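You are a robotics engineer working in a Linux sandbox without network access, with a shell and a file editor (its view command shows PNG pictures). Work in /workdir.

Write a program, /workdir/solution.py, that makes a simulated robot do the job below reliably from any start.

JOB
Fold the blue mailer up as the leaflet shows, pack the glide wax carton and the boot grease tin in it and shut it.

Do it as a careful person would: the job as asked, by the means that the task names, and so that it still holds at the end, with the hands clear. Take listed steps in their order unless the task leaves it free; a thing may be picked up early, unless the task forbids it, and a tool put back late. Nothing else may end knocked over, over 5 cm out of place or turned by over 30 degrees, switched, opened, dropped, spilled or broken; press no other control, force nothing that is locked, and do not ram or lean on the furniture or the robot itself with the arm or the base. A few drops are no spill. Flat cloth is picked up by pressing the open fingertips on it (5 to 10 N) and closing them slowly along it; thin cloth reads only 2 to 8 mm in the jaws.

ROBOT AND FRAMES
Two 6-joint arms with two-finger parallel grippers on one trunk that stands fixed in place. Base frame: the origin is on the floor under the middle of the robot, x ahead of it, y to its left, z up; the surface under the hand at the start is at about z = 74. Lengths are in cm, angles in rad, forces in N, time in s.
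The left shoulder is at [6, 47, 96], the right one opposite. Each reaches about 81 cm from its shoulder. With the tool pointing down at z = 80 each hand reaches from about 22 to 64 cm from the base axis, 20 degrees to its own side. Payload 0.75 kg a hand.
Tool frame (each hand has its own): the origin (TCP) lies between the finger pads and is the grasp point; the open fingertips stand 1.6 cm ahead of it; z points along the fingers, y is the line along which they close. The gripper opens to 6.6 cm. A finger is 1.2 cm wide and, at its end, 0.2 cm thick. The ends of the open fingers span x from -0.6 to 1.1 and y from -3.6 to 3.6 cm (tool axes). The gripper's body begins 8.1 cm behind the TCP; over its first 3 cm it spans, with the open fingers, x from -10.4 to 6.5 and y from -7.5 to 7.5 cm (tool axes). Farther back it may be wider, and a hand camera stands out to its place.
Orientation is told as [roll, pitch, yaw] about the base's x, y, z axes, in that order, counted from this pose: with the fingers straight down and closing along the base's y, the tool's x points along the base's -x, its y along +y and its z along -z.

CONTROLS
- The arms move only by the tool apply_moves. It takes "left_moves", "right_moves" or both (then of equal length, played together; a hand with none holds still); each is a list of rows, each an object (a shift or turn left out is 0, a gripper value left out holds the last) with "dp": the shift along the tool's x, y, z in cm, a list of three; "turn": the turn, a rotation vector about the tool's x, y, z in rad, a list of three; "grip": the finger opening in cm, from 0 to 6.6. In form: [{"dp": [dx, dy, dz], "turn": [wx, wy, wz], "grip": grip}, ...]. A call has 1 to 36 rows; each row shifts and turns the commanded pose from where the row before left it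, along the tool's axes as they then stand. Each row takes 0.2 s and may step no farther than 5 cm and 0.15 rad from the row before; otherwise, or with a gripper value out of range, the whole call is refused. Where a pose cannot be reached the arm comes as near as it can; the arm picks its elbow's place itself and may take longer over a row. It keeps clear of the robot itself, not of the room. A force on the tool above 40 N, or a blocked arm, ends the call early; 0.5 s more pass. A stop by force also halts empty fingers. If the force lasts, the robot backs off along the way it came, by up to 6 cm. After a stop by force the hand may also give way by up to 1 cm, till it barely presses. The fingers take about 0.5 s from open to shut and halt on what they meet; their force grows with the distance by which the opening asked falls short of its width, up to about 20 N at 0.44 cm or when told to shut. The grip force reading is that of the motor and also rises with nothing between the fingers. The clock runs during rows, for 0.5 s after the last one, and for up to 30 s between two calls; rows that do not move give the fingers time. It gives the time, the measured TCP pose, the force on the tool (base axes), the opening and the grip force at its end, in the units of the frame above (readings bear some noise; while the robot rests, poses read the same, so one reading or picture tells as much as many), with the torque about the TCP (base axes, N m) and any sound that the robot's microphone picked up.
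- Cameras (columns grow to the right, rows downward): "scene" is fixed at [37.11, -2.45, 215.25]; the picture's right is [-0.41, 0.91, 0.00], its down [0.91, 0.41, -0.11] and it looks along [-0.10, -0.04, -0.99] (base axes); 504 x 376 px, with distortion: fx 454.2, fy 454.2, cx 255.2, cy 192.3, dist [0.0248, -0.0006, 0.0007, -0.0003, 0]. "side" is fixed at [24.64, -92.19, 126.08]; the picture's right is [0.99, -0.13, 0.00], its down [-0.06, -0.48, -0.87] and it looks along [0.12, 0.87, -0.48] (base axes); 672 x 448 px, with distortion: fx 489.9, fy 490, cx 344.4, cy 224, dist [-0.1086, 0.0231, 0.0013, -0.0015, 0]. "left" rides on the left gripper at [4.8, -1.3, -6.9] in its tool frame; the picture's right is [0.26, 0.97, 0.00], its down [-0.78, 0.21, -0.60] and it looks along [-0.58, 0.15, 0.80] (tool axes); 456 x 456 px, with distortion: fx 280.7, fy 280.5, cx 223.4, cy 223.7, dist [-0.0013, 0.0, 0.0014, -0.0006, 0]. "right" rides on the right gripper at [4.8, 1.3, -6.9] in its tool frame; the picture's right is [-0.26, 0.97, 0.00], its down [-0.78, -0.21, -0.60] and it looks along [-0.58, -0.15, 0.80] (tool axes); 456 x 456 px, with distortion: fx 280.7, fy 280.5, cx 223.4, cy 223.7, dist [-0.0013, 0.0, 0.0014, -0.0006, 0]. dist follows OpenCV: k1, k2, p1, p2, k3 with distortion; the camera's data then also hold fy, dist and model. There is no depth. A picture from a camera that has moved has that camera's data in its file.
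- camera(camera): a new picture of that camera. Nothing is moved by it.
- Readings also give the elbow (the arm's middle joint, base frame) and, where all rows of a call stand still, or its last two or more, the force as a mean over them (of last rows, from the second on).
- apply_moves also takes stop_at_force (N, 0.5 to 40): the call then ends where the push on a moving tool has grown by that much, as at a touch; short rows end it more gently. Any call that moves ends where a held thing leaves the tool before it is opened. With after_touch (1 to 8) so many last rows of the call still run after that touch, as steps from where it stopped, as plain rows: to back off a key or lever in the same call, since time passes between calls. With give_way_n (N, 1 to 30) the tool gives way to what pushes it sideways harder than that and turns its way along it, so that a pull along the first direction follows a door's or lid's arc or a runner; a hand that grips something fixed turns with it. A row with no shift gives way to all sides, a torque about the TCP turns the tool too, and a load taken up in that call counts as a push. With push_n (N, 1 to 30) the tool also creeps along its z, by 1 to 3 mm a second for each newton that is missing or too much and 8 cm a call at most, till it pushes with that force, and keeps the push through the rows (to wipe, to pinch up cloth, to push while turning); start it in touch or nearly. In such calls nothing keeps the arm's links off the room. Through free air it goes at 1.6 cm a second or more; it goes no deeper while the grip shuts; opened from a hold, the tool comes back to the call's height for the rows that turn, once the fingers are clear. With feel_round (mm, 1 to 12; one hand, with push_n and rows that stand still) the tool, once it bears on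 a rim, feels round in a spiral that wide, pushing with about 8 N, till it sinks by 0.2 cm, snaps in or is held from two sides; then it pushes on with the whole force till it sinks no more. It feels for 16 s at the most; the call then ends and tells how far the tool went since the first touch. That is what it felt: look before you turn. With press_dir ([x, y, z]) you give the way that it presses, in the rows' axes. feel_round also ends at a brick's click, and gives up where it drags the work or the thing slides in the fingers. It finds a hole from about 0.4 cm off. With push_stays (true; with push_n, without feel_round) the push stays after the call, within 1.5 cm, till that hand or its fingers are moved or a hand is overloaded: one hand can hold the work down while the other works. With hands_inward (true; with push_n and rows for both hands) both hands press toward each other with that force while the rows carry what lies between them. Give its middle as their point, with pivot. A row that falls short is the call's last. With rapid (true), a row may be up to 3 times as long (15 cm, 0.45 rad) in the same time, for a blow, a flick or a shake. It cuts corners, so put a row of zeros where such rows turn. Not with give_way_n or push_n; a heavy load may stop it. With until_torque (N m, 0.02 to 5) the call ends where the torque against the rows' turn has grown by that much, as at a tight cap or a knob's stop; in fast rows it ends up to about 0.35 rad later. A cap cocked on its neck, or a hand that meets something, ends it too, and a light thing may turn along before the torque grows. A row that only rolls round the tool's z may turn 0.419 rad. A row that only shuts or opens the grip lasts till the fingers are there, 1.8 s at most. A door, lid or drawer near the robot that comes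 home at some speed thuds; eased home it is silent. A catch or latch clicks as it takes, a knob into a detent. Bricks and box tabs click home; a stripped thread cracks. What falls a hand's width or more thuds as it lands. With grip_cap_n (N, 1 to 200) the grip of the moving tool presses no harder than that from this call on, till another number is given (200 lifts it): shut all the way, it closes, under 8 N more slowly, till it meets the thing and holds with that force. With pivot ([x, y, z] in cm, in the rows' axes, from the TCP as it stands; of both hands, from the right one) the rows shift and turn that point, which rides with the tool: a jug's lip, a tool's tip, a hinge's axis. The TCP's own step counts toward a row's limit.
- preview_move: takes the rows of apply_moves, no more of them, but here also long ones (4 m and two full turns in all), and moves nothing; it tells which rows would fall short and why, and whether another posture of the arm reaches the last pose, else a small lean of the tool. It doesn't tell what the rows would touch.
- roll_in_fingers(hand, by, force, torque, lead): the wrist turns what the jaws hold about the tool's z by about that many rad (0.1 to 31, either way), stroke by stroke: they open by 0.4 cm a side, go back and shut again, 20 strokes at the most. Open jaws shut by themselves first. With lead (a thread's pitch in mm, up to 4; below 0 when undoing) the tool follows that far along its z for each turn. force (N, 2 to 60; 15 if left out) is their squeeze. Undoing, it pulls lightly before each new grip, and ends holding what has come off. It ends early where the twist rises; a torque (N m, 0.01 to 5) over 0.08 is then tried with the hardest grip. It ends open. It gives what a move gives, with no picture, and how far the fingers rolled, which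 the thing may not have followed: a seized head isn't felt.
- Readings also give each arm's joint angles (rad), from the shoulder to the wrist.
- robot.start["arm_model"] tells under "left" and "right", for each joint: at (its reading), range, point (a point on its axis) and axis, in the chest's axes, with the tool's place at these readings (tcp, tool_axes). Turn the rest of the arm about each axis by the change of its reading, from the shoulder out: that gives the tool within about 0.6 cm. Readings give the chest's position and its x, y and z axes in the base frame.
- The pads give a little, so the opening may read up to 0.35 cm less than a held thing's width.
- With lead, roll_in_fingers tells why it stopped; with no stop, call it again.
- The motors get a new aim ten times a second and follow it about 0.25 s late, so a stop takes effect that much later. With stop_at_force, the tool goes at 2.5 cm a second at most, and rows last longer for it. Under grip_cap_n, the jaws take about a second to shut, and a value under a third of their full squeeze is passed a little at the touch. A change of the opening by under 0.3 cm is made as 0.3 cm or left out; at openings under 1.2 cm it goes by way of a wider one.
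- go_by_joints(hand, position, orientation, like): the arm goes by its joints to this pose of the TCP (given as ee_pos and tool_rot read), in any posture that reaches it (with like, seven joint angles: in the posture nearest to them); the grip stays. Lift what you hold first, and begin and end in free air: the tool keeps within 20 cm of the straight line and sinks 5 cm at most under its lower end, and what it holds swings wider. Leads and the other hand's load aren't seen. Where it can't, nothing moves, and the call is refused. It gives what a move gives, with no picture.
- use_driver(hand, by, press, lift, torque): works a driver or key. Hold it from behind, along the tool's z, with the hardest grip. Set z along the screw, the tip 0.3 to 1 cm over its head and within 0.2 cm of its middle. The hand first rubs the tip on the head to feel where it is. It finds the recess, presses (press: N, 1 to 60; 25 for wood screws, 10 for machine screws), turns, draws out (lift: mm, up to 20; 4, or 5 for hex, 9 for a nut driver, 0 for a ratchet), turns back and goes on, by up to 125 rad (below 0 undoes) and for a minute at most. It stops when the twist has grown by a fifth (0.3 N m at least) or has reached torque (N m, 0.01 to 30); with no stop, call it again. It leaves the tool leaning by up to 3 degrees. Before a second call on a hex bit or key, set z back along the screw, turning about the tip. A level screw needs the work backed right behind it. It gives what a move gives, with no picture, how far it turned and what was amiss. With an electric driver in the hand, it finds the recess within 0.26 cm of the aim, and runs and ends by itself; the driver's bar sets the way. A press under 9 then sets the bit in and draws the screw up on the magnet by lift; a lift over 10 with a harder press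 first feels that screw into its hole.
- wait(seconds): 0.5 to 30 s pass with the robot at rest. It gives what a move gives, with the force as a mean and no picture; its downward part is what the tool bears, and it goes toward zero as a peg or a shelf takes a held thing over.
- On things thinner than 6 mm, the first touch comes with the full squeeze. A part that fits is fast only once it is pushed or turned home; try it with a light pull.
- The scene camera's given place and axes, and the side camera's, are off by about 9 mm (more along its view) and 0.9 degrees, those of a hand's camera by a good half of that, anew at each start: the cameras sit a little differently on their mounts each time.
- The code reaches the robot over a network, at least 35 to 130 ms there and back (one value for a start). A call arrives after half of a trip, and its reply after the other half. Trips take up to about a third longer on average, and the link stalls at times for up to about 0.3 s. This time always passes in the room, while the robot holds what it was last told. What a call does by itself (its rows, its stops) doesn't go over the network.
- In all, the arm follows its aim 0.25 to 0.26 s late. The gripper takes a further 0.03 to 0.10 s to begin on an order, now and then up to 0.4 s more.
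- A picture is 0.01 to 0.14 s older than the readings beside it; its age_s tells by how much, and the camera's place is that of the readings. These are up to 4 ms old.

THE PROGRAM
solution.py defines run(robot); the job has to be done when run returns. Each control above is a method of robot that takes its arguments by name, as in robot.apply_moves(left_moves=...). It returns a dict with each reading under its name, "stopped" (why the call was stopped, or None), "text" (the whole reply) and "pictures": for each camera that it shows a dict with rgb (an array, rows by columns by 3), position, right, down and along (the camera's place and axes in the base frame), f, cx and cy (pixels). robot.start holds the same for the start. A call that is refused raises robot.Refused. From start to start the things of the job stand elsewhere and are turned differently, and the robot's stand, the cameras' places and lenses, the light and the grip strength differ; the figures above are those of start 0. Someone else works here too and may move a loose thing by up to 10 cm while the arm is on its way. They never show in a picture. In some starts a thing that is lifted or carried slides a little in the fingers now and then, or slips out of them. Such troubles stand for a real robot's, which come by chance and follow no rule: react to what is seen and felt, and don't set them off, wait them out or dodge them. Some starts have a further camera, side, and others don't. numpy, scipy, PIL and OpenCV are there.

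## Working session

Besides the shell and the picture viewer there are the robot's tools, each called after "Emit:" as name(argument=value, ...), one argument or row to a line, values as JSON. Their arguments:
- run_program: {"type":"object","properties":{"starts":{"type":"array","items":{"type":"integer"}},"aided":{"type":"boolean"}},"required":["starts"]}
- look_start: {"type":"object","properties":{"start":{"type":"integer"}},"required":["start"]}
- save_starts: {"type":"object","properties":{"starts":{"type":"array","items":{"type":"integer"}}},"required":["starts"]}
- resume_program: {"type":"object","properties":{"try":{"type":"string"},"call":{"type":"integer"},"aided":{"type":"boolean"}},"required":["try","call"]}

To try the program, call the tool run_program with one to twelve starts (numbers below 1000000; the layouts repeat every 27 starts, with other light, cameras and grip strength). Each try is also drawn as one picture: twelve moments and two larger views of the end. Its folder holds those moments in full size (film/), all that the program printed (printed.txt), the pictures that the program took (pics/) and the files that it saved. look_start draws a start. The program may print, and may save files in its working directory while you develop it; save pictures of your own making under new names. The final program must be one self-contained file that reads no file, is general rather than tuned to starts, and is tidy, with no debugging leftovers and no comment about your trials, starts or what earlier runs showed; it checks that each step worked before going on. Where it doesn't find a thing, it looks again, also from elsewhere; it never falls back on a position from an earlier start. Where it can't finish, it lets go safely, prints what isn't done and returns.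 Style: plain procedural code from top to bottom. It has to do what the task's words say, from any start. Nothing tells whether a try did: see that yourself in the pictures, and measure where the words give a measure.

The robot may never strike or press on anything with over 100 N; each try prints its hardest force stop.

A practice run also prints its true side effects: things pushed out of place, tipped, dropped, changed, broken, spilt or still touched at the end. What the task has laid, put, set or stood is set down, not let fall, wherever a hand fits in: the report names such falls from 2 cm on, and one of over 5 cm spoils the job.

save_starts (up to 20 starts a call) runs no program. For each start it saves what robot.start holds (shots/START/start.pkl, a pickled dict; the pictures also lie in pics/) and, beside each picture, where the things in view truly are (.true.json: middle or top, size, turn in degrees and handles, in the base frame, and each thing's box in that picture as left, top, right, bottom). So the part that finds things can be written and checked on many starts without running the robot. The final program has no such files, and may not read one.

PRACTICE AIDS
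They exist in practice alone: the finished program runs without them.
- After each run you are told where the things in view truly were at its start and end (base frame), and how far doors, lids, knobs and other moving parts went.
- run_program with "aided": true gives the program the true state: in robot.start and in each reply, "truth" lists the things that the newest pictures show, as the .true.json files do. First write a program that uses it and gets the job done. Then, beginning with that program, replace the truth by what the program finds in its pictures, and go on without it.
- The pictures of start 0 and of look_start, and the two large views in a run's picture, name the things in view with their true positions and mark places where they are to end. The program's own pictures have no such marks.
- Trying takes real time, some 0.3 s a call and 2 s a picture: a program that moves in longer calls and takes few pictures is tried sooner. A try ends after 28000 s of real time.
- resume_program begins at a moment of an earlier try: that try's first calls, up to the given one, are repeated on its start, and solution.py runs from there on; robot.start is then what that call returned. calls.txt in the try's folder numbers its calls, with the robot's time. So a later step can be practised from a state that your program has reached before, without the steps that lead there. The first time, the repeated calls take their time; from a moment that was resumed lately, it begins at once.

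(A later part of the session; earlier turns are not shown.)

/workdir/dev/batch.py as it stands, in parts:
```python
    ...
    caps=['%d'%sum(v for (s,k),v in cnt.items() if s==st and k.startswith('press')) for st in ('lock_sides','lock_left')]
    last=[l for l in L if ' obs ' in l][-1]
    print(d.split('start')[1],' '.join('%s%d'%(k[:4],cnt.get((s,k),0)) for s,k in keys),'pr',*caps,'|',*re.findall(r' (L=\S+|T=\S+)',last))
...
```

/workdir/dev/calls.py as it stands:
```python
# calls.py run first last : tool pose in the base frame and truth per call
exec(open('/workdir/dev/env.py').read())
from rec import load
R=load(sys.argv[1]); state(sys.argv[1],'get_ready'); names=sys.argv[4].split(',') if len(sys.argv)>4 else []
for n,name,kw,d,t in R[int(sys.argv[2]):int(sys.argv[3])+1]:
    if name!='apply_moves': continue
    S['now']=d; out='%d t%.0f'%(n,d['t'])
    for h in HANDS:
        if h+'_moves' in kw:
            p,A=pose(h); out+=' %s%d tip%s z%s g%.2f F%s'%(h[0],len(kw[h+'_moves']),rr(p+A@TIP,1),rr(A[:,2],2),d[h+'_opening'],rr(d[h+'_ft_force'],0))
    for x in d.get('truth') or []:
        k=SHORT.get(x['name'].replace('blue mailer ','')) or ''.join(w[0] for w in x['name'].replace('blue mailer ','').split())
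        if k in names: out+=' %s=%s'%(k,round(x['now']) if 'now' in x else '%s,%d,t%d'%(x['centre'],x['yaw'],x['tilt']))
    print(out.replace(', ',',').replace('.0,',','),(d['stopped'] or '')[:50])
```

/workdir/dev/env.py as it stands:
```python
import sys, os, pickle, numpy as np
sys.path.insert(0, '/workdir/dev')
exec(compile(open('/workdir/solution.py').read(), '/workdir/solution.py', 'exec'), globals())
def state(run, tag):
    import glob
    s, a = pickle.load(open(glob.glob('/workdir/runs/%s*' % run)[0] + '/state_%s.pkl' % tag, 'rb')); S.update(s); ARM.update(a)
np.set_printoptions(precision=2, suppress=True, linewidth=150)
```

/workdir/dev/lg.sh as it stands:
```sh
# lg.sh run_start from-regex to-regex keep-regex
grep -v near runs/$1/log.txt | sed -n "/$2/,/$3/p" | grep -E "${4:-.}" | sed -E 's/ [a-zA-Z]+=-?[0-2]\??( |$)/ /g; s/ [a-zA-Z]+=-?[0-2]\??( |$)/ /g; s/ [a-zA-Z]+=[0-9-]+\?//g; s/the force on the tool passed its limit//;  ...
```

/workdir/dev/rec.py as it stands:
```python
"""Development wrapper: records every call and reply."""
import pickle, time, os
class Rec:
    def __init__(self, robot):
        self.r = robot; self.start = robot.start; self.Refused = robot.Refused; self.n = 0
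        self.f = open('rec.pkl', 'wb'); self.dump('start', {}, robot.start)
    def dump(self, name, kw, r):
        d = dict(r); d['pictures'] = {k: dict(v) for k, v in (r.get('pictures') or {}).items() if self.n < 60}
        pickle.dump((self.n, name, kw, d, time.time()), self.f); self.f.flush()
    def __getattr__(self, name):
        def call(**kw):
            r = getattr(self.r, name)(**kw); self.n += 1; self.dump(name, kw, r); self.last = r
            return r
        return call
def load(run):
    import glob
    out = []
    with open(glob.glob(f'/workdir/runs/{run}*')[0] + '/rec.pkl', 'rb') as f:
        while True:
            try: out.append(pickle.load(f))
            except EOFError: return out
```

```bash
cd /workdir && sed -i "s/last=\[l for l in L if ' obs ' in l\]\[-1\]/last=(['']+[l for l in L if ' obs ' in l])[-1]/" dev/batch.py && python3 dev/batch.py 059 | grep -v 'd=-1\.[0-3],' | cut -c1-170;  W=175 dev/lg.sh 059_start77 'SAVED raise_walls' 'SAVED lbe'; python3 dev/calls.py 059_start71 510 526 M,gwc
```

```text
56 pick2 drag0 ease0 top0 wall0 ear0 top0 wall0 roll0 low0 roll0 low0 pick0 twis0 fold0 pres0 pr 0 0 |
      111 TROUBLE the right hand cannot reach [ 62.  -22.8  84.6]
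60 pick2 drag2 ease1 top1 wall1 ear2 top1 wall3 roll1 low1 roll1 low1 pick2 twis2 fold2 pres1 pr 4 0 | L=88 T=87
63 pick2 drag2 ease1 top1 wall1 ear2 top1 wall3 roll1 low1 roll1 low1 pick2 twis2 fold2 pres1 pr 13 0 | L=90 T=87
      404 STOP(None ["e arm can: row 2 (row 2: the ar)
      405 STOP(None ["e arm can: row 8 (row 8: the ar)
      414 STOP(None ["e arm can: row 1 (row 1: the ar)
      423 STOP(None ["e arm can: row 2 (row 2: the ar)
      424 STOP(None ["arm can: row 10 (row 10: the ar)
68 pick1 drag2 ease1 top1 wall1 ear2 top1 wall3 roll1 low1 roll1 low1 pick2 twis2 fold2 pres1 pr 2 0 | L=91 T=90
      617 obs 489/15 d=-0.0,0.1,-1 !rlw=81/104
69 pick2 drag2 ease1 top1 wall1 ear2 top1 wall3 roll1 low1 roll1 low1 pick2 twis2 fold2 pres1 pr 2 0 | L=89 T=87
      330 obs 771/28 d=-0.1,0.3,0 !lbe=83/91
      583 obs 388/13 d=0.0,0.3,0 !T=45/55
      600 obs 409/22 d=-0.2,0.1,0 !T=45/55
      633 obs 416/38 d=0.1,0.2,-0 !T=47/55
      653 obs 417/22 d=-0.0,0.2,0 !T=47/55 !rlw=73/104
71 pick2 drag2 ease1 top1 wall1 ear2 top1 wall3 roll1 low1 roll1 low1 pick2 twis2 fold2 pres1 pr 10 0 | L=88 T=87
      279 obs 623/59 d=0.1,0.2,-0 !rfe=87/76
      293 obs 608/48 d=-0.1,0.3,-0 !rfe=86/76
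      308 obs 638/39 d=0.0,0.2,0 !rfe=85/75
      326 obs 679/31 d=-0.0,0.1,0 !rfe=84/74
      344 obs 665/37 d=-0.0,0.1,0 !rfe=82/72
      399 STOP(None ["arm can: row 2 (row 2: the arm )
      400 STOP(None ["e arm can: row 4 (row 4: the ar)
      401 STOP(None ["e arm can: row 3 (row 3: the ar)
      407 STOP(None ["e arm can: row 1 (row 1: the ar)
      408 STOP(None ["e arm can: row 2 (row 2: the ar)
      409 STOP(None ["e arm can: row 2 (row 2: the ar)
      526 obs 483/37 d=0.1,0.1,0 !lwt=81/89
      562 obs 568/21 d=0.0,-0.2,-0 !lwt=81/89
      573 obs 454/37 d=0.0,0.3,-0 !lwt=81/89
      589 obs 469/35 d=0.1,0.3,-0 !lwt=81/89
      604 obs 472/34 d=0.1,0.2,-0 !lwt=81/89
      619 obs 473/22 d=0.2,0.1,0 !lwt=81/89 !liw=98/90
      634 obs 526/18 d=0.0,0.2,-0 !lwt=81/89 !liw=98/90
      652 obs 464/40 d=0.1,0.2,0 !lwt=81/89 !liw=98/90
      674 obs 304/45 d=0.0,-0.0,0 !lwt=81/89 !liw=98/90
74 pick2 drag4 ease1 top1 wall1 ear2 top1 wall3 roll1 low1 roll1 low1 pick2 twis2 fold2 pres1 pr 6 0 | L=92 T=84
      426 STOP(None ["e arm can: row 3 (row 3: the ar)
      434 STOP(None ["e arm can: row 4 (row 4: the ar)
75 pick1 drag2 ease1 top1 wall1 ear2 top1 wall3 roll1 low1 roll1 low1 pick2 twis2 fold2 pres1 pr 9 0 | L=92 T=84
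      387 STOP(None ["e arm can: row 1 (row 1: the ar)
76 pick2 drag2 ease1 top1 wall1 ear2 top1 wall3 roll1 low1 roll1 low1 pick2 twis2 fold2 pres1 pr 3 0 | L=89 T=83
      231 obs 492/108 d=-1.4,0.1,-0 
77 pick2 drag2 ease2 top1 wall3 ear2 top1 wall3 roll1 low1 roll0 low0 pick0 twis0 fold0 pres0 pr 14 0 |
      297 STOP(None ["m can: row 19 (row 19: the arm )
      372 obs 474/78 d=-0.1,0.2,-0 !rfe=94/28
      384 obs 556/71 d=-0.1,0.2,-0 !rfe=94/32
      401 obs 593/71 d=-0.1,0.2,-0 !rfe=94/32
      417 obs 608/58 d=-0.2,0.2,-0 !rfe=94/30
      434 obs 640/52 d=-0.2,0.3,-0 !rfe=94/31
      536 TROUBLE the right inner wall's tabs do not click home
79 pick3 drag2 ease1 top1 wall1 ear2 top1 wall3 roll1 low1 roll1 low1 pick3 twis2 fold2 pres1 pr 2 0 | L=89 T=87
      689 obs 400/28 d=0.1,0.2,-0 !rlw=82/104
80 pick0 drag0 ease0 top0 wall0 ear0 top0 wall0 roll0 low0 roll0 low0 pick0 twis0 fold0 pres0 pr 0 0 |
      62 TROUBLE the left hand cannot reach [57.9 14.6 84.6]
340 SAVED raise_walls t 592
340 == fold_ears
347 ear [-3.13,-5.9,3.16] e [-0.4,0.1,-0.3] F [-4,-9,3] 0.0 M[33.7,-0.7],-5 B=30 F=86 rbe=88 rfe=156 
355 obs r M33.6,-0.2,-5 ag=599/66 d=-0.1,-0,-0.3  | F=86 B=29 rfe=94 rbe=88
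372 obs l M33.7,-0,-5 ag=474/78 d=-0.1,0.2,-0.0 !rfe=94/28 | F=88 B=30 rfe=94 rbe=88
376 ear [-2.36,6.1,3.31] e [0.4,0.1,-0.1] F [-4,7,4] 0.0 M[34.3,-1.2],-10 B=29 F=88 lfe=154 rbe=88 rfe=32 
384 obs l M34,-0.6,-9 ag=556/71 d=-0.1,0.2,-0.3 !rfe=94/32 | F=87 B=30 lfe=92 rfe=94 rbe=88
392 under [9.1,12.91,0.61] e [0.5,0.2,-0] F [-7,6,5] 2.99 M[34.2,-1.2],-9 B=29 F=88 lbe=3 lfe=93 rbe=88 rfe=32 
393 top [7.53,5.56,3.29] e [0.4,0.2,-0] F [-9,9,4] 2.99 M[34.2,-1.2],-9 B=26 F=88 lbe=153 lfe=93 rbe=88 rfe=32 
401 obs l M34.1,-0.5,-9 ag=593/71 d=-0.1,0.2,-0.5 !rfe=94/32 | F=87 B=27 lfe=92 lbe=81 rfe=94 rbe=87
401 SAVED lbe t 737
510 t947 l2 tip[43.1,38.3,75.7] z[0.25,0.09,-0.96] g4.12 F[3,-2,-8.0] M=[33.1,-0.2,74.1],-86,t0 gwc=[43.8,38.8,76.1],22,t0 
511 t950 l12 tip[31.5,26.1,76.2] z[0.28,0.02,-0.96] g4.12 F[1,-1,-6.0] M=[33.1,-0.2,74.1],-86,t0 gwc=[32.4,26.3,76.4],6,t1 
512 t952 l5 tip[32.4,14.9,76.3] z[0.28,0.01,-0.96] g4.12 F[-4,8,1.0] M=[33.1,-0.2,74.1],-86,t0 gwc=[33.4,15.2,76.5],5,t1 
513 t956 l14 tip[33.4,3.4,76.8] z[0.29,0.02,-0.96] g3.56 F[-1,0,5.0] M=[33,-6.6,74.1],-94,t0 gwc=[34.7,3.5,81.0],4,t34 
514 t958 l1 tip[33.4,3.2,76.4] z[0.3,0.01,-0.95] g2.74 F[2,-8,-0.0] M=[33.1,-6.5,74.2],-94,t0 gwc=[34.8,3.4,81.4],2,t61 stopped in row 1 (left hand): the held thing left 
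515 t958 l1 tip[33.4,3.1,76.5] z[0.28,0.02,-0.96] g2.72 F[-6,13,5.0] r1 tip[33,-33.4,92.3] z[0,-0,-1.0] g6.58 F[-7,-4,-2.0] M=[33,-6.5,74.3],-93,t1 gwc=[34.8,3.3,81.5],3,t62 
516 t960 l3 tip[33.3,3.1,76.4] z[0.27,0.02,-0.96] g5.43 F[-4,8,3.0] M=[33.1,-6.6,74.1],-93,t0 gwc=[33.7,4.8,76.1],5,t90 
517 t961 l4 tip[33.3,3.2,79.3] z[0.27,0.02,-0.96] g5.43 F[0,0,-8.0] M=[33.1,-6.6,74.1],-93,t0 gwc=[33.7,4.8,76.1],5,t90 
518 t962 l3 tip[31.3,3.2,85.8] z[0.28,0.02,-0.96] g5.43 F[-0,-0,-7.0] M=[33.1,-6.6,74.1],-93,t0 gwc=[33.7,4.8,76.1],5,t90 
519 t964 l3 tip[31.3,3.2,85.9] z[0.28,0.02,-0.96] g6.61 F[2,-1,-6.0] M=[33.1,-6.6,74.1],-93,t0 gwc=[33.7,4.8,76.1],5,t90 
522 t967 l7 tip[30.3,20.1,87.3] z[0.28,0.02,-0.96] g6.61 F[5,-8,-2.0] M=[33.1,-6.6,74.1],-93,t0 gwc=[33.7,4.8,76.1],5,t90 
523 t971 l20 tip[32.8,26.6,91.3] z[-0.01,-0.38,-0.93] g6.61 F[8,-5,-2.0] M=[33.1,-6.6,74.1],-93,t0 gwc=[33.7,4.8,76.1],5,t90 
```

```bash
cd /workdir && python3 dev/calls.py 059_start77 355 372 M,F,rfe | cut -c1-150; echo; python3 dev/calls.py 059_start71 262 276 M,F,rfe | cut -c1-150;  W=175 dev/lg.sh 059_start77 'SAVED ear' 'SAVED raise_walls'; grep -h ' STOP' runs/059_start77/log.txt | head -1; cat dev/ov.py | head -20
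```

```text
356 t640 r34 tip[27.2,-8.4,85.5] z[0.08,0.33,-0.94] g2.96 F[-3,-5,2.0] M=[33.7,-0.7,74.2],-95,t0 F=85 rfe=93 
357 t641 r2 tip[27.4,-6.7,81.4] z[0.08,0.32,-0.94] g2.96 F[-5,-8,3.0] M=[33.7,-0.7,74.1],-95,t0 rfe=93 F=85 
358 t643 r5 tip[27.8,-4.9,76.7] z[0.07,0.32,-0.94] g2.96 F[-4,-7,5.0] M=[33.7,-0.7,74.1],-95,t0 rfe=93 F=85 
359 t644 r1 tip[27.5,-4.1,76.9] z[0.09,0.34,-0.94] g2.96 F[5,9,-5.0] M=[33.7,-0.7,74.2],-95,t0 rfe=93 F=85 
360 t645 r1 tip[27.4,-4.6,77.0] z[0.1,0.35,-0.93] g2.96 F[6,8,-6.0] M=[33.7,-0.7,74.1],-95,t0 rfe=93 F=85 
361 t645 r1 tip[26.8,-5.3,76.7] z[0.08,0.31,-0.95] g2.96 F[4,7,-8.0] M=[33.7,-0.7,74.2],-95,t0 rfe=88 F=85 
362 t646 r1 tip[27.2,-5.8,76.3] z[0.06,0.3,-0.95] g2.96 F[-2,-1,5.0] M=[33.7,-0.7,74.1],-95,t0 rfe=64 F=85 
363 t648 r3 tip[27.3,-5.9,76.2] z[0.06,0.31,-0.95] g0.24 F[0,0,6.0] M=[33.8,-0.7,74.1],-96,t0 rfe=36 F=85 
364 t649 r3 tip[27.3,-5.8,76.2] z[0.06,0.32,-0.94] g0.24 F[2,2,15.0] M=[33.8,-0.7,74.2],-96,t0 rfe=33 F=85 
365 t650 l2 tip[28.3,5.9,78.6] z[0.03,-0.24,-0.97] g0.24 F[2,-1,-10.0] M=[33.8,-0.7,74.2],-96,t0 rfe=30 F=86 
366 t652 l3 tip[28.4,5.7,79.1] z[0.04,-0.25,-0.97] g2.55 F[1,-2,-7.0] M=[33.8,-0.7,74.1],-96,t0 rfe=29 F=87 
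367 t653 l2 tip[28.6,5.4,79.3] z[0.04,-0.26,-0.97] g2.55 F[-1,1,-5.0] M=[33.8,-0.7,74.1],-96,t0 rfe=28 F=87 
368 t654 l5 tip[28.4,9,85.3] z[0.04,-0.25,-0.97] g2.55 F[6,-9,-2.0] M=[33.8,-0.7,74.1],-96,t0 rfe=28 F=87 
369 t656 l8 tip[33.4,26.5,91.2] z[-0.01,-0.18,-0.98] g6.56 F[8,-6,-2.0] M=[33.8,-0.7,74.1],-96,t0 rfe=28 F=87 

263 t473 r34 tip[26.3,-8.1,85.5] z[0.12,0.33,-0.94] g2.97 F[-3,-7,3.0] M=[33.7,0.3,74.2],-95,t0 F=85 rfe=88 
264 t474 r2 tip[26.6,-6.1,81.4] z[0.12,0.33,-0.94] g2.97 F[-4,-9,3.0] M=[33.7,0.3,74.2],-95,t0 F=85 rfe=88 
265 t476 r5 tip[27.1,-4.6,76.8] z[0.12,0.33,-0.94] g2.97 F[-3,-7,4.0] M=[33.7,0.3,74.2],-95,t0 rfe=88 F=85 
266 t476 r1 tip[26.9,-4.1,77.0] z[0.11,0.34,-0.93] g2.97 F[-5,-8,3.0] M=[33.7,0.3,74.2],-95,t0 rfe=88 F=85 
267 t477 r1 tip[27.3,-4.2,77.0] z[0.12,0.34,-0.93] g2.97 F[-4,-9,3.0] M=[33.7,0.3,74.2],-95,t0 rfe=88 F=85 
268 t478 r1 tip[27.1,-4.7,76.7] z[0.12,0.33,-0.94] g2.97 F[-0,2,4.0] M=[33.7,0.3,74.2],-95,t0 rfe=88 F=85 
269 t479 r1 tip[27.1,-4.6,76.7] z[0.11,0.33,-0.94] g2.97 F[-3,-6,4.0] M=[33.7,0.3,74.2],-95,t0 rfe=88 F=85 
270 t480 r3 tip[27.1,-4.6,76.7] z[0.11,0.33,-0.94] g0.20 F[-4,-7,4.0] M=[33.7,0.3,74.2],-95,t0 rfe=88 F=85 
271 t481 r3 tip[27.1,-4.6,76.8] z[0.1,0.35,-0.93] g0.20 F[1,4,15.0] M=[33.7,0.3,74.2],-95,t0 rfe=78 F=85 
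272 t482 l2 tip[28.1,6.1,78.5] z[0.03,-0.23,-0.97] g0.22 F[1,-2,-6.0] M=[33.7,0.4,74.2],-95,t0 rfe=77 F=85 
273 t484 l3 tip[28.2,5.8,78.7] z[0.03,-0.24,-0.97] g2.52 F[-1,-1,-6.0] M=[33.6,0.4,74.2],-94,t0 rfe=76 F=85 
274 t484 l1 tip[28.2,5.6,78.9] z[0.03,-0.24,-0.97] g2.52 F[-1,0,-7.0] M=[33.6,0.4,74.1],-94,t0 rfe=76 F=85 
275 t486 l6 tip[28.2,9.2,85.5] z[0.03,-0.24,-0.97] g2.52 F[6,-10,-3.0] M=[33.6,0.4,74.1],-94,t0 rfe=76 F=85 
276 t488 l8 tip[33.4,26.9,91.5] z[-0,-0.18,-0.98] g6.55 F[8,-6,-2.0] M=[33.6,0.4,74.1],-94,t0 rfe=76 F=85 
218 SAVED ear t 375
230 obs r M29.4,-2.7,7 ag=458/11 d=-0.1,0,0.0  | rbe=86
238 wall t52 [6.19,-9.56,3.69] e [0.5,-0.5,0.1] F [4,3,4] 0.2 M[29.1,-3.3],4 B=43 rbe=89 
240 down t20 [7.61,-9.62,2.69] e [0.1,-0.6,-0.4] F [-5,-11,0] 0.2 M[29,-3.4],3,t1 B=13 rbe=90 
247 obs l M28.6,-2.8,6 ag=406/20 d=-0,0,0.1  | B=15 rbe=88
261 obs r M28.8,-3,6 ag=404/17 d=0,0,-0.3  | B=15 rbe=89
266 wall t61 [5.95,-9.28,3.69] e [0.7,-0.2,0.1] F [3,4,4] 0.2 M[28.7,-3.5],5 B=58 rbe=90 
268 down t20 [7.76,-9.45,2.57] e [0.2,-0.4,-0.5] F [-5,-9,-1] 0.2 M[28.5,-3.6],4 B=18 rbe=90 
275 obs l M28.4,-3.1,5 ag=461/58 d=-0.1,0.1,-0.1  | B=20 rbe=89
288 obs r M28.5,-3.1,5 ag=438/61 d=0,-0,-0.1  | B=20 rbe=90
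297   STOP None ["m can: row 19 (row 19: the arm would meet the robot's body; short by 0.3 cm and 0.052 rad)"]
297 wall t60 [5.42,-9.22,3.54] e [0,-0,0] F [1,6,2] 0.2 M[28.4,-3.6],4 B=66 rbe=90 
299 down t18 [7.61,-9.26,2.78] e [0.1,-0.3,-0.3] F [-6,-9,-2] 0.2 M[28.3,-3.6],3 B=24 rbe=90 
306 obs l M28.1,-3.1,4 ag=465/61 d=-0.1,0,-0.7  | B=24 rbe=89
314 rocked t-14 [9.69,-9.44,4.54] e [0.4,-0.4,-0.4] F [-11,-11,1] 0.2 M[30.2,-0.6],-2,t34 B=24 rbe=92 
318 obs l M29,0.1,-2 ag=547/84 d=-1.1,0.1,-0.3  | B=26 rbe=91 R=34 lift=4
325 pinched t35 [-7.09,5.79,12.15] e [0.3,0.1,0.2] F [2,-4,1] 0.41 M[30,-0.5],0,t35 B=25 F=10 L=5 rbe=88 
330 half t13 [-5.94,5.36,6.67] e [0.4,-0.4,0.5] F [-2,6,5] 0.37 M[28,-0.6],0,t12 B=30 F=55 rbe=88 
331 down t0 [-5.98,5.19,4.66] e [-0.2,-0.8,1] F [-6,10,12] 0.27 M[29,-0.8],0 B=30 F=88 rbe=88 
332 over t-47 [-2.8,5.24,3.2] e [0.2,-0.8,0.9] F [-8,6,8] 0.24 M[29,-0.9],0 B=30 F=136 rbe=88 
334 back t3 [-5.86,5.22,4.63] e [0,-0.5,0.6] F [3,-8,-0] 0.24 M[29.1,-0.8],1 B=30 F=87 rbe=88 
336 slid t4 [-6.01,5.12,4.59] e [0.2,-0.7,0.7] F [2,-4,11] 0.24 M[33.5,-0.9],-7 B=30 F=87 rbe=88 
340 obs r M33.4,-0.5,-6 ag=587/68 d=-0,-0.1,-0.1  | F=87 B=29 rbe=89
340 SAVED raise_walls t 592
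297   STOP None ["m can: row 19 (row 19: the arm would meet the robot's body; short by 0.3 cm and 0.052 rad)"]
# ov.py size cols run:n[:view] ...   overlay of the fitted model on dumped observations
__name__='x'; exec(open('/workdir/dev/tfit.py').read())
size,cols=int(sys.argv[1]),int(sys.argv[2]); T=[]
for a in sys.argv[3:]:
    run,n,*k=a.split(':'); o=pickle.load(open('/workdir/runs/%s/obs/%04d.pkl'%(run,int(n)),'rb')); S.update(o['S']); ARM.update(o['ARM'])
    views=[prep(dict(v,done=True)) for v in o['views']]; v=views[int(k[0]) if k else 0]
    if o['kind']=='observe':
        place,A=fit_mailer(views,o['S']['place'],o['prior'],o['expected'],(3,0.2)); im=overlay(v,place,A,1.5)
        if v['name']=='scene':
            c=np.int32(project(v,to_world([0,0,5]))*1.5); im=np.pad(im,((150,150),(150,150),(0,0)))[c[1]:c[1]+300,c[0]:c[0]+300]
    else: im=v['rgb'].astype(np.uint8)
    im=cv2.resize(im,(size,size),interpolation=cv2.INTER_AREA).copy(); cv2.putText(im,a,(3,12),0,0.4,(255,255,0),1); T.append(im)
while len(T)%cols: T.append(T[0]*0)
cv2.imwrite('/workdir/v/a.png',np.vstack([np.hstack(T[i:i+cols]) for i in range(0,len(T),cols)])[...,::-1])
```

```bash
cd /workdir && wc -l src/*.py dev/*.py && cat src/a_base.py
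```

```text
   230 src/a_base.py
   193 src/b_cal.py
    48 src/c_box.py
   148 src/d_see.py
   210 src/e_moves.py
    70 src/e_survey.py
   216 src/e_things.py
   358 src/f_steps.py
   112 src/g_lid.py
   105 src/h_run.py
    53 dev/aided.py
    22 dev/batch.py
    13 dev/c1.py
    12 dev/c2.py
    14 dev/calls.py
    16 dev/cam.py
    36 dev/clear.py
    15 dev/col.py
   109 dev/dev.py
     7 dev/env.py
     4 dev/exp.py
     4 dev/exp_full.py
     4 dev/exp_resume.py
    35 dev/exp_survey.py
    44 dev/fake.py
    11 dev/final.py
    52 dev/fing.py
    70 dev/flat.py
    39 dev/he.py
     9 dev/hist.py
    13 dev/kfit.py
    25 dev/kfit2.py
    33 dev/kin.py
    21 dev/lay.py
    72 dev/lib0.py
    16 dev/mont.py
     4 dev/ob.py
    14 dev/obm.py
    14 dev/ov.py
    40 dev/reach.py
    21 dev/rec.py
    37 dev/rect.py
    22 dev/resurvey.py
    16 dev/sag2.py
    29 dev/sag3.py
    30 dev/sagfit.py
    21 dev/shape.py
    13 dev/sides.py
    11 dev/tfind.py
    44 dev/tfit.py
    12 dev/tips.py
    17 dev/tthing.py
    15 dev/vthing.py
  2799 total
import re

import numpy as np
import cv2
from scipy.ndimage import map_coordinates
from scipy.spatial.transform import Rotation

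# ---------------------------------------------------------------- geometry

HANDS = ('left', 'right')
SIDE = {'left': 1, 'right': -1}
OTHER = {'left': 'right', 'right': 'left'}
JOINTS = [0, 1, 3, 4, 5, 6]
DOWN = np.diag([-1.0, 1.0, -1.0])
EX, EY, EZ = np.eye(3)
TABLE = 74.0
OPEN = 6.6

S = {}      # the robot, its last reading and all that has been found out
ARM = {}    # for each hand: its model, its calibration and its command


class Trouble(Exception):
    """A step of the job could not be done."""


def unit(v):
    v = np.asarray(v, float)
    return v / np.linalg.norm(v)


def turn(v):
    """The rotation matrix of a rotation vector."""
    return cv2.Rodrigues(np.asarray(v, float))[0]


def turn_of(R):
    return Rotation.from_matrix(R).as_rotvec()


def about(axis, degrees):
    return turn(np.asarray(axis, float) * np.radians(degrees))


def from_rpy(rpy):
    return Rotation.from_euler('xyz', rpy).as_matrix() @ DOWN


def aim(z, y):
    """Tool axes with the fingers along z, closing as nearly along y as may be."""
    z = unit(z)
    y = unit(np.asarray(y, float) - z * np.dot(y, z))
    return np.stack([np.cross(y, z), y, z], 1)


# ---------------------------------------------------------------- the arms

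# Calibration: joint offsets, the foot's shift and turn, the camera's shift and
# turn on its mount, and joint errors that vary over a turn. These are their spreads.
CAL_SPREAD = np.r_[[0.05] * 6, [0.3] * 3, [0.008] * 3, [0.7] * 3, [0.008] * 3, [0.008] * 12]


def set_up(robot):
    S.update(robot=robot, now=robot.start, clicks=0, place=np.array([32.0, 0, 0]), angles=dict(FLAT), fixed=set())
    for h in HANDS:
        m = robot.start['arm_model'][h]
        chest = np.array([0, 0, round(robot.start['chest position'][2])])
        u, _, vt = np.linalg.svd(np.array(m['tool_axes']).T)
        p, R = read_pose(h)
        pic = robot.start['pictures'][h]
        u2, _, vt2 = np.linalg.svd(R.T @ np.array([pic['right'], pic['down'], pic['along']]).T)
        ARM[h] = dict(at=np.array(m['at'])[JOINTS], point=np.array(m['point'])[JOINTS] + chest,
                      axis=np.array([unit(m['axis'][j]) for j in JOINTS]), range=np.array(m['range'])[JOINTS],
                      tcp=np.array(m['tcp']) + chest, axes=u @ vt,
                      cam_at=R.T @ (np.array(pic['position']) - p), cam_axes=u2 @ vt2,
                      cal=np.zeros(len(CAL_SPREAD)), sag=np.zeros(6), grip=OPEN)
        take_over(h)


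def take_reply(reply):
    S['now'] = reply
    S['clicks'] += reply['text'].count('click')


def read_pose(h):
    return np.array(S['now'][h + '_ee_pos'], float), from_rpy(S['now'][h + '_tool_rot'])


def joints(h):
    return np.array(S['now'][h + '_joint angles'], float)[JOINTS]


def take_over(h):
    """Begin anew from where the arm stands: its command is its measured pose."""
    ARM[h].update(sent=read_pose(h), goal=joints(h), way=np.zeros(6), trim=np.zeros(6))


def chain(h, q):
    """Tool place, tool axes, and each joint's point and axis, by the robot's own model."""
    a = ARM[h]
    R, t, points, axes = np.eye(3), np.zeros(3), [], []
    for j in range(6):
        points.append(R @ a['point'][j] + t)
        axes.append(R @ a['axis'][j])
        R = R @ turn(a['axis'][j] * (q[j] - a['at'][j]))
        t = points[-1] - R @ a['point'][j]
    return R @ a['tcp'] + t, R @ a['axes'], np.array(points), np.array(axes)


def true_chain(h, q, cal=None):
    """The same with the calibration applied."""
    k = ARM[h]['cal'] if cal is None else cal
    p, R, points, axes = chain(h, q + k[:6] + k[18:24] * np.sin(q) + k[24:30] * np.cos(q))
    B, foot = turn(k[9:12]), ARM[h]['point'][0]
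    return B @ (p - foot) + foot + k[6:9], B @ R, (points - foot) @ B.T + foot + k[6:9], axes @ B.T


def pose(h):
    """Where the tool truly is."""
    return true_chain(h, joints(h))[:2]


def goal_pose(h):
    """Where the tool was last sent."""
    return true_chain(h, ARM[h]['goal'])[:2]


def solve_arm(h, p, R, q):
    """Joint angles near q that put the tool at p, R, and by how many cm they miss (a wrong roll counts little)."""
    low, high = (ARM[h]['range'] + [0.06, -0.06]).T
    for _ in range(60):
        at, A, points, axes = true_chain(h, q)
        miss = np.r_[p - at, 20 * turn_of(R @ A.T)]
        if np.abs(miss).max() < 0.004:
            break
        J = np.vstack([np.cross(axes, at - points).T, 20 * axes.T])
        step = np.linalg.solve(J.T @ J + 0.3 * np.eye(6), J.T @ miss)
        q = np.clip(q + step * min(1, 0.3 / np.abs(step).max()), low, high)
    return q, np.abs(np.r_[miss[:3], miss[3:] @ R * [1, 1, 0.25]]).max()


def joint_path(h, stops, step):
    """Joint angles and openings, row by row, along straight lines through (place, axes, opening) stops."""
    q, grip = ARM[h]['goal'], ARM[h]['grip']
    p0, R0 = goal_pose(h)
    path = []
    for p1, R1, grip1 in stops:
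        w = turn_of(R1 @ R0.T)
        n = max(1, int(np.ceil(max(np.linalg.norm(p1 - p0) / step, np.linalg.norm(w) / min(0.1, 0.04 + 0.03 * step)))))
        grip = grip if grip1 is None else grip1
        for i in range(1, n + 1):
            q, miss = solve_arm(h, p0 + (p1 - p0) * i / n, turn(w * i / n) @ R0, q)
            if miss > 1.0:
                raise Trouble('the %s hand cannot reach %s' % (h, np.round(p1, 1)))
            path.append((q, grip))
        p0, R0 = p1, R1
    return path


def rows_for(h, path):
    """Rows that lead the soft joints along a path, making up for their sag and friction."""
    a, rows = ARM[h], []
    for q, grip in path:
        a['way'] = np.clip(a['way'] + (q - a['goal']) / 0.002, -1, 1)
        a['goal'], a['grip'] = q, grip
        p, R = chain(h, q)[:2]
        reach = np.linalg.norm((p - 11 * R[:, 2] - a['point'][0])[:2])
        sag = np.array([0, 0.38 * reach - 11, 2.5, 1, 0, 0]) / 1000 + a['sag']
        rub = np.array([2, 0.3 * reach, 7.5, 3, 4, 4]) / 1000
        p1, R1 = chain(h, q + a['way'] * rub - sag + a['trim'])[:2]
        p0, R0 = a['sent']
        w = turn_of(R0.T @ R1)
        n = max(1, int(np.ceil(max(np.linalg.norm(p1 - p0) / 4.9, np.linalg.norm(w) / 0.148))))
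        for i in range(n):
            R = R0 @ turn(w * i / n)
            rows.append({'dp': (R.T @ (p1 - p0) / n).tolist(), 'turn': (w / n).tolist(), 'grip': float(grip)})
        a['sent'] = p1, R1
    return rows


def fall_short(h, sent, rows, cm, rad):
    """Note where a hand's command stands after rows, the last of which it missed by so many cm and rad."""
    p, R = sent
    for row in rows:
        dp, w = np.array(row['dp']), np.array(row['turn'])
        p, R = p + R @ dp, R @ turn(w)
    ARM[h].update(sent=(p - cm * R @ unit(dp + 1e-9), R @ turn(-rad * unit(w + 1e-9))), goal=joints(h))


def play(paths, rest=0, **options):
    """Run joint paths of one or both hands. False if they ended early, for more than card sliding off a finger."""
    sent = {h: ARM[h]['sent'] for h in paths}
    rows = {h: rows_for(h, path) for h, path in paths.items()}
    n = max(len(r) for r in rows.values()) + rest
    for r in rows.values():
        r += [{'dp': [0, 0, 0], 'turn': [0, 0, 0]}] * (n - len(r))
    for i in range(0, n, 36):
        take_reply(S['robot'].apply_moves(**{h + '_moves': r[i:i + 36] for h, r in rows.items()}, **options))
        why = S['now']['stopped'] or ''
        short = re.search(r'(\w+) hand out of reach.*?row (\d+).*?short by ([\d.]+) cm and ([\d.]+) rad', S['now']['text'])
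        if short and not why:
            for h in paths:
                fall_short(h, sent[h], rows[h][:i + int(short[2])], *(float(short[k]) * (short[1] == h) for k in (3, 4)))
            return False
        if why or 'out of reach' in S['now']['text']:
            whole = {h: paths.get(h, [(ARM[h]['goal'], ARM[h]['grip'])]) for h in HANDS}
            for h in HANDS:
                take_over(h)
            if 'left the tool' not in why:
                return False
            done = i + int(re.search(r'row (\d+)', why + ' row 36').group(1))
            return play({h: path[min(done, len(path) - 1):] for h, path in whole.items()}, rest, **options)
    return True


def settle(h, within=0.12, tries=4):
    """In free air: nudge the command until the tool stands at its goal."""
    a = ARM[h]
    for _ in range(tries):
        if np.linalg.norm(pose(h)[0] - goal_pose(h)[0]) < within:
            break
        short = a['goal'] - joints(h)
        for j in np.where(np.abs(short) * [55, 55, 35, 15, 20, 5] > within * 0.6)[0]:
            if short[j] * a['way'][j] > 0.5 * abs(short[j]):
                a['trim'][j] += short[j] * 0.8
            else:
                a['way'][j] = np.sign(short[j])
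                a['trim'][j] = 0
        play({h: [(a['goal'], a['grip'])]})
    return np.linalg.norm(pose(h)[0] - goal_pose(h)[0])
```

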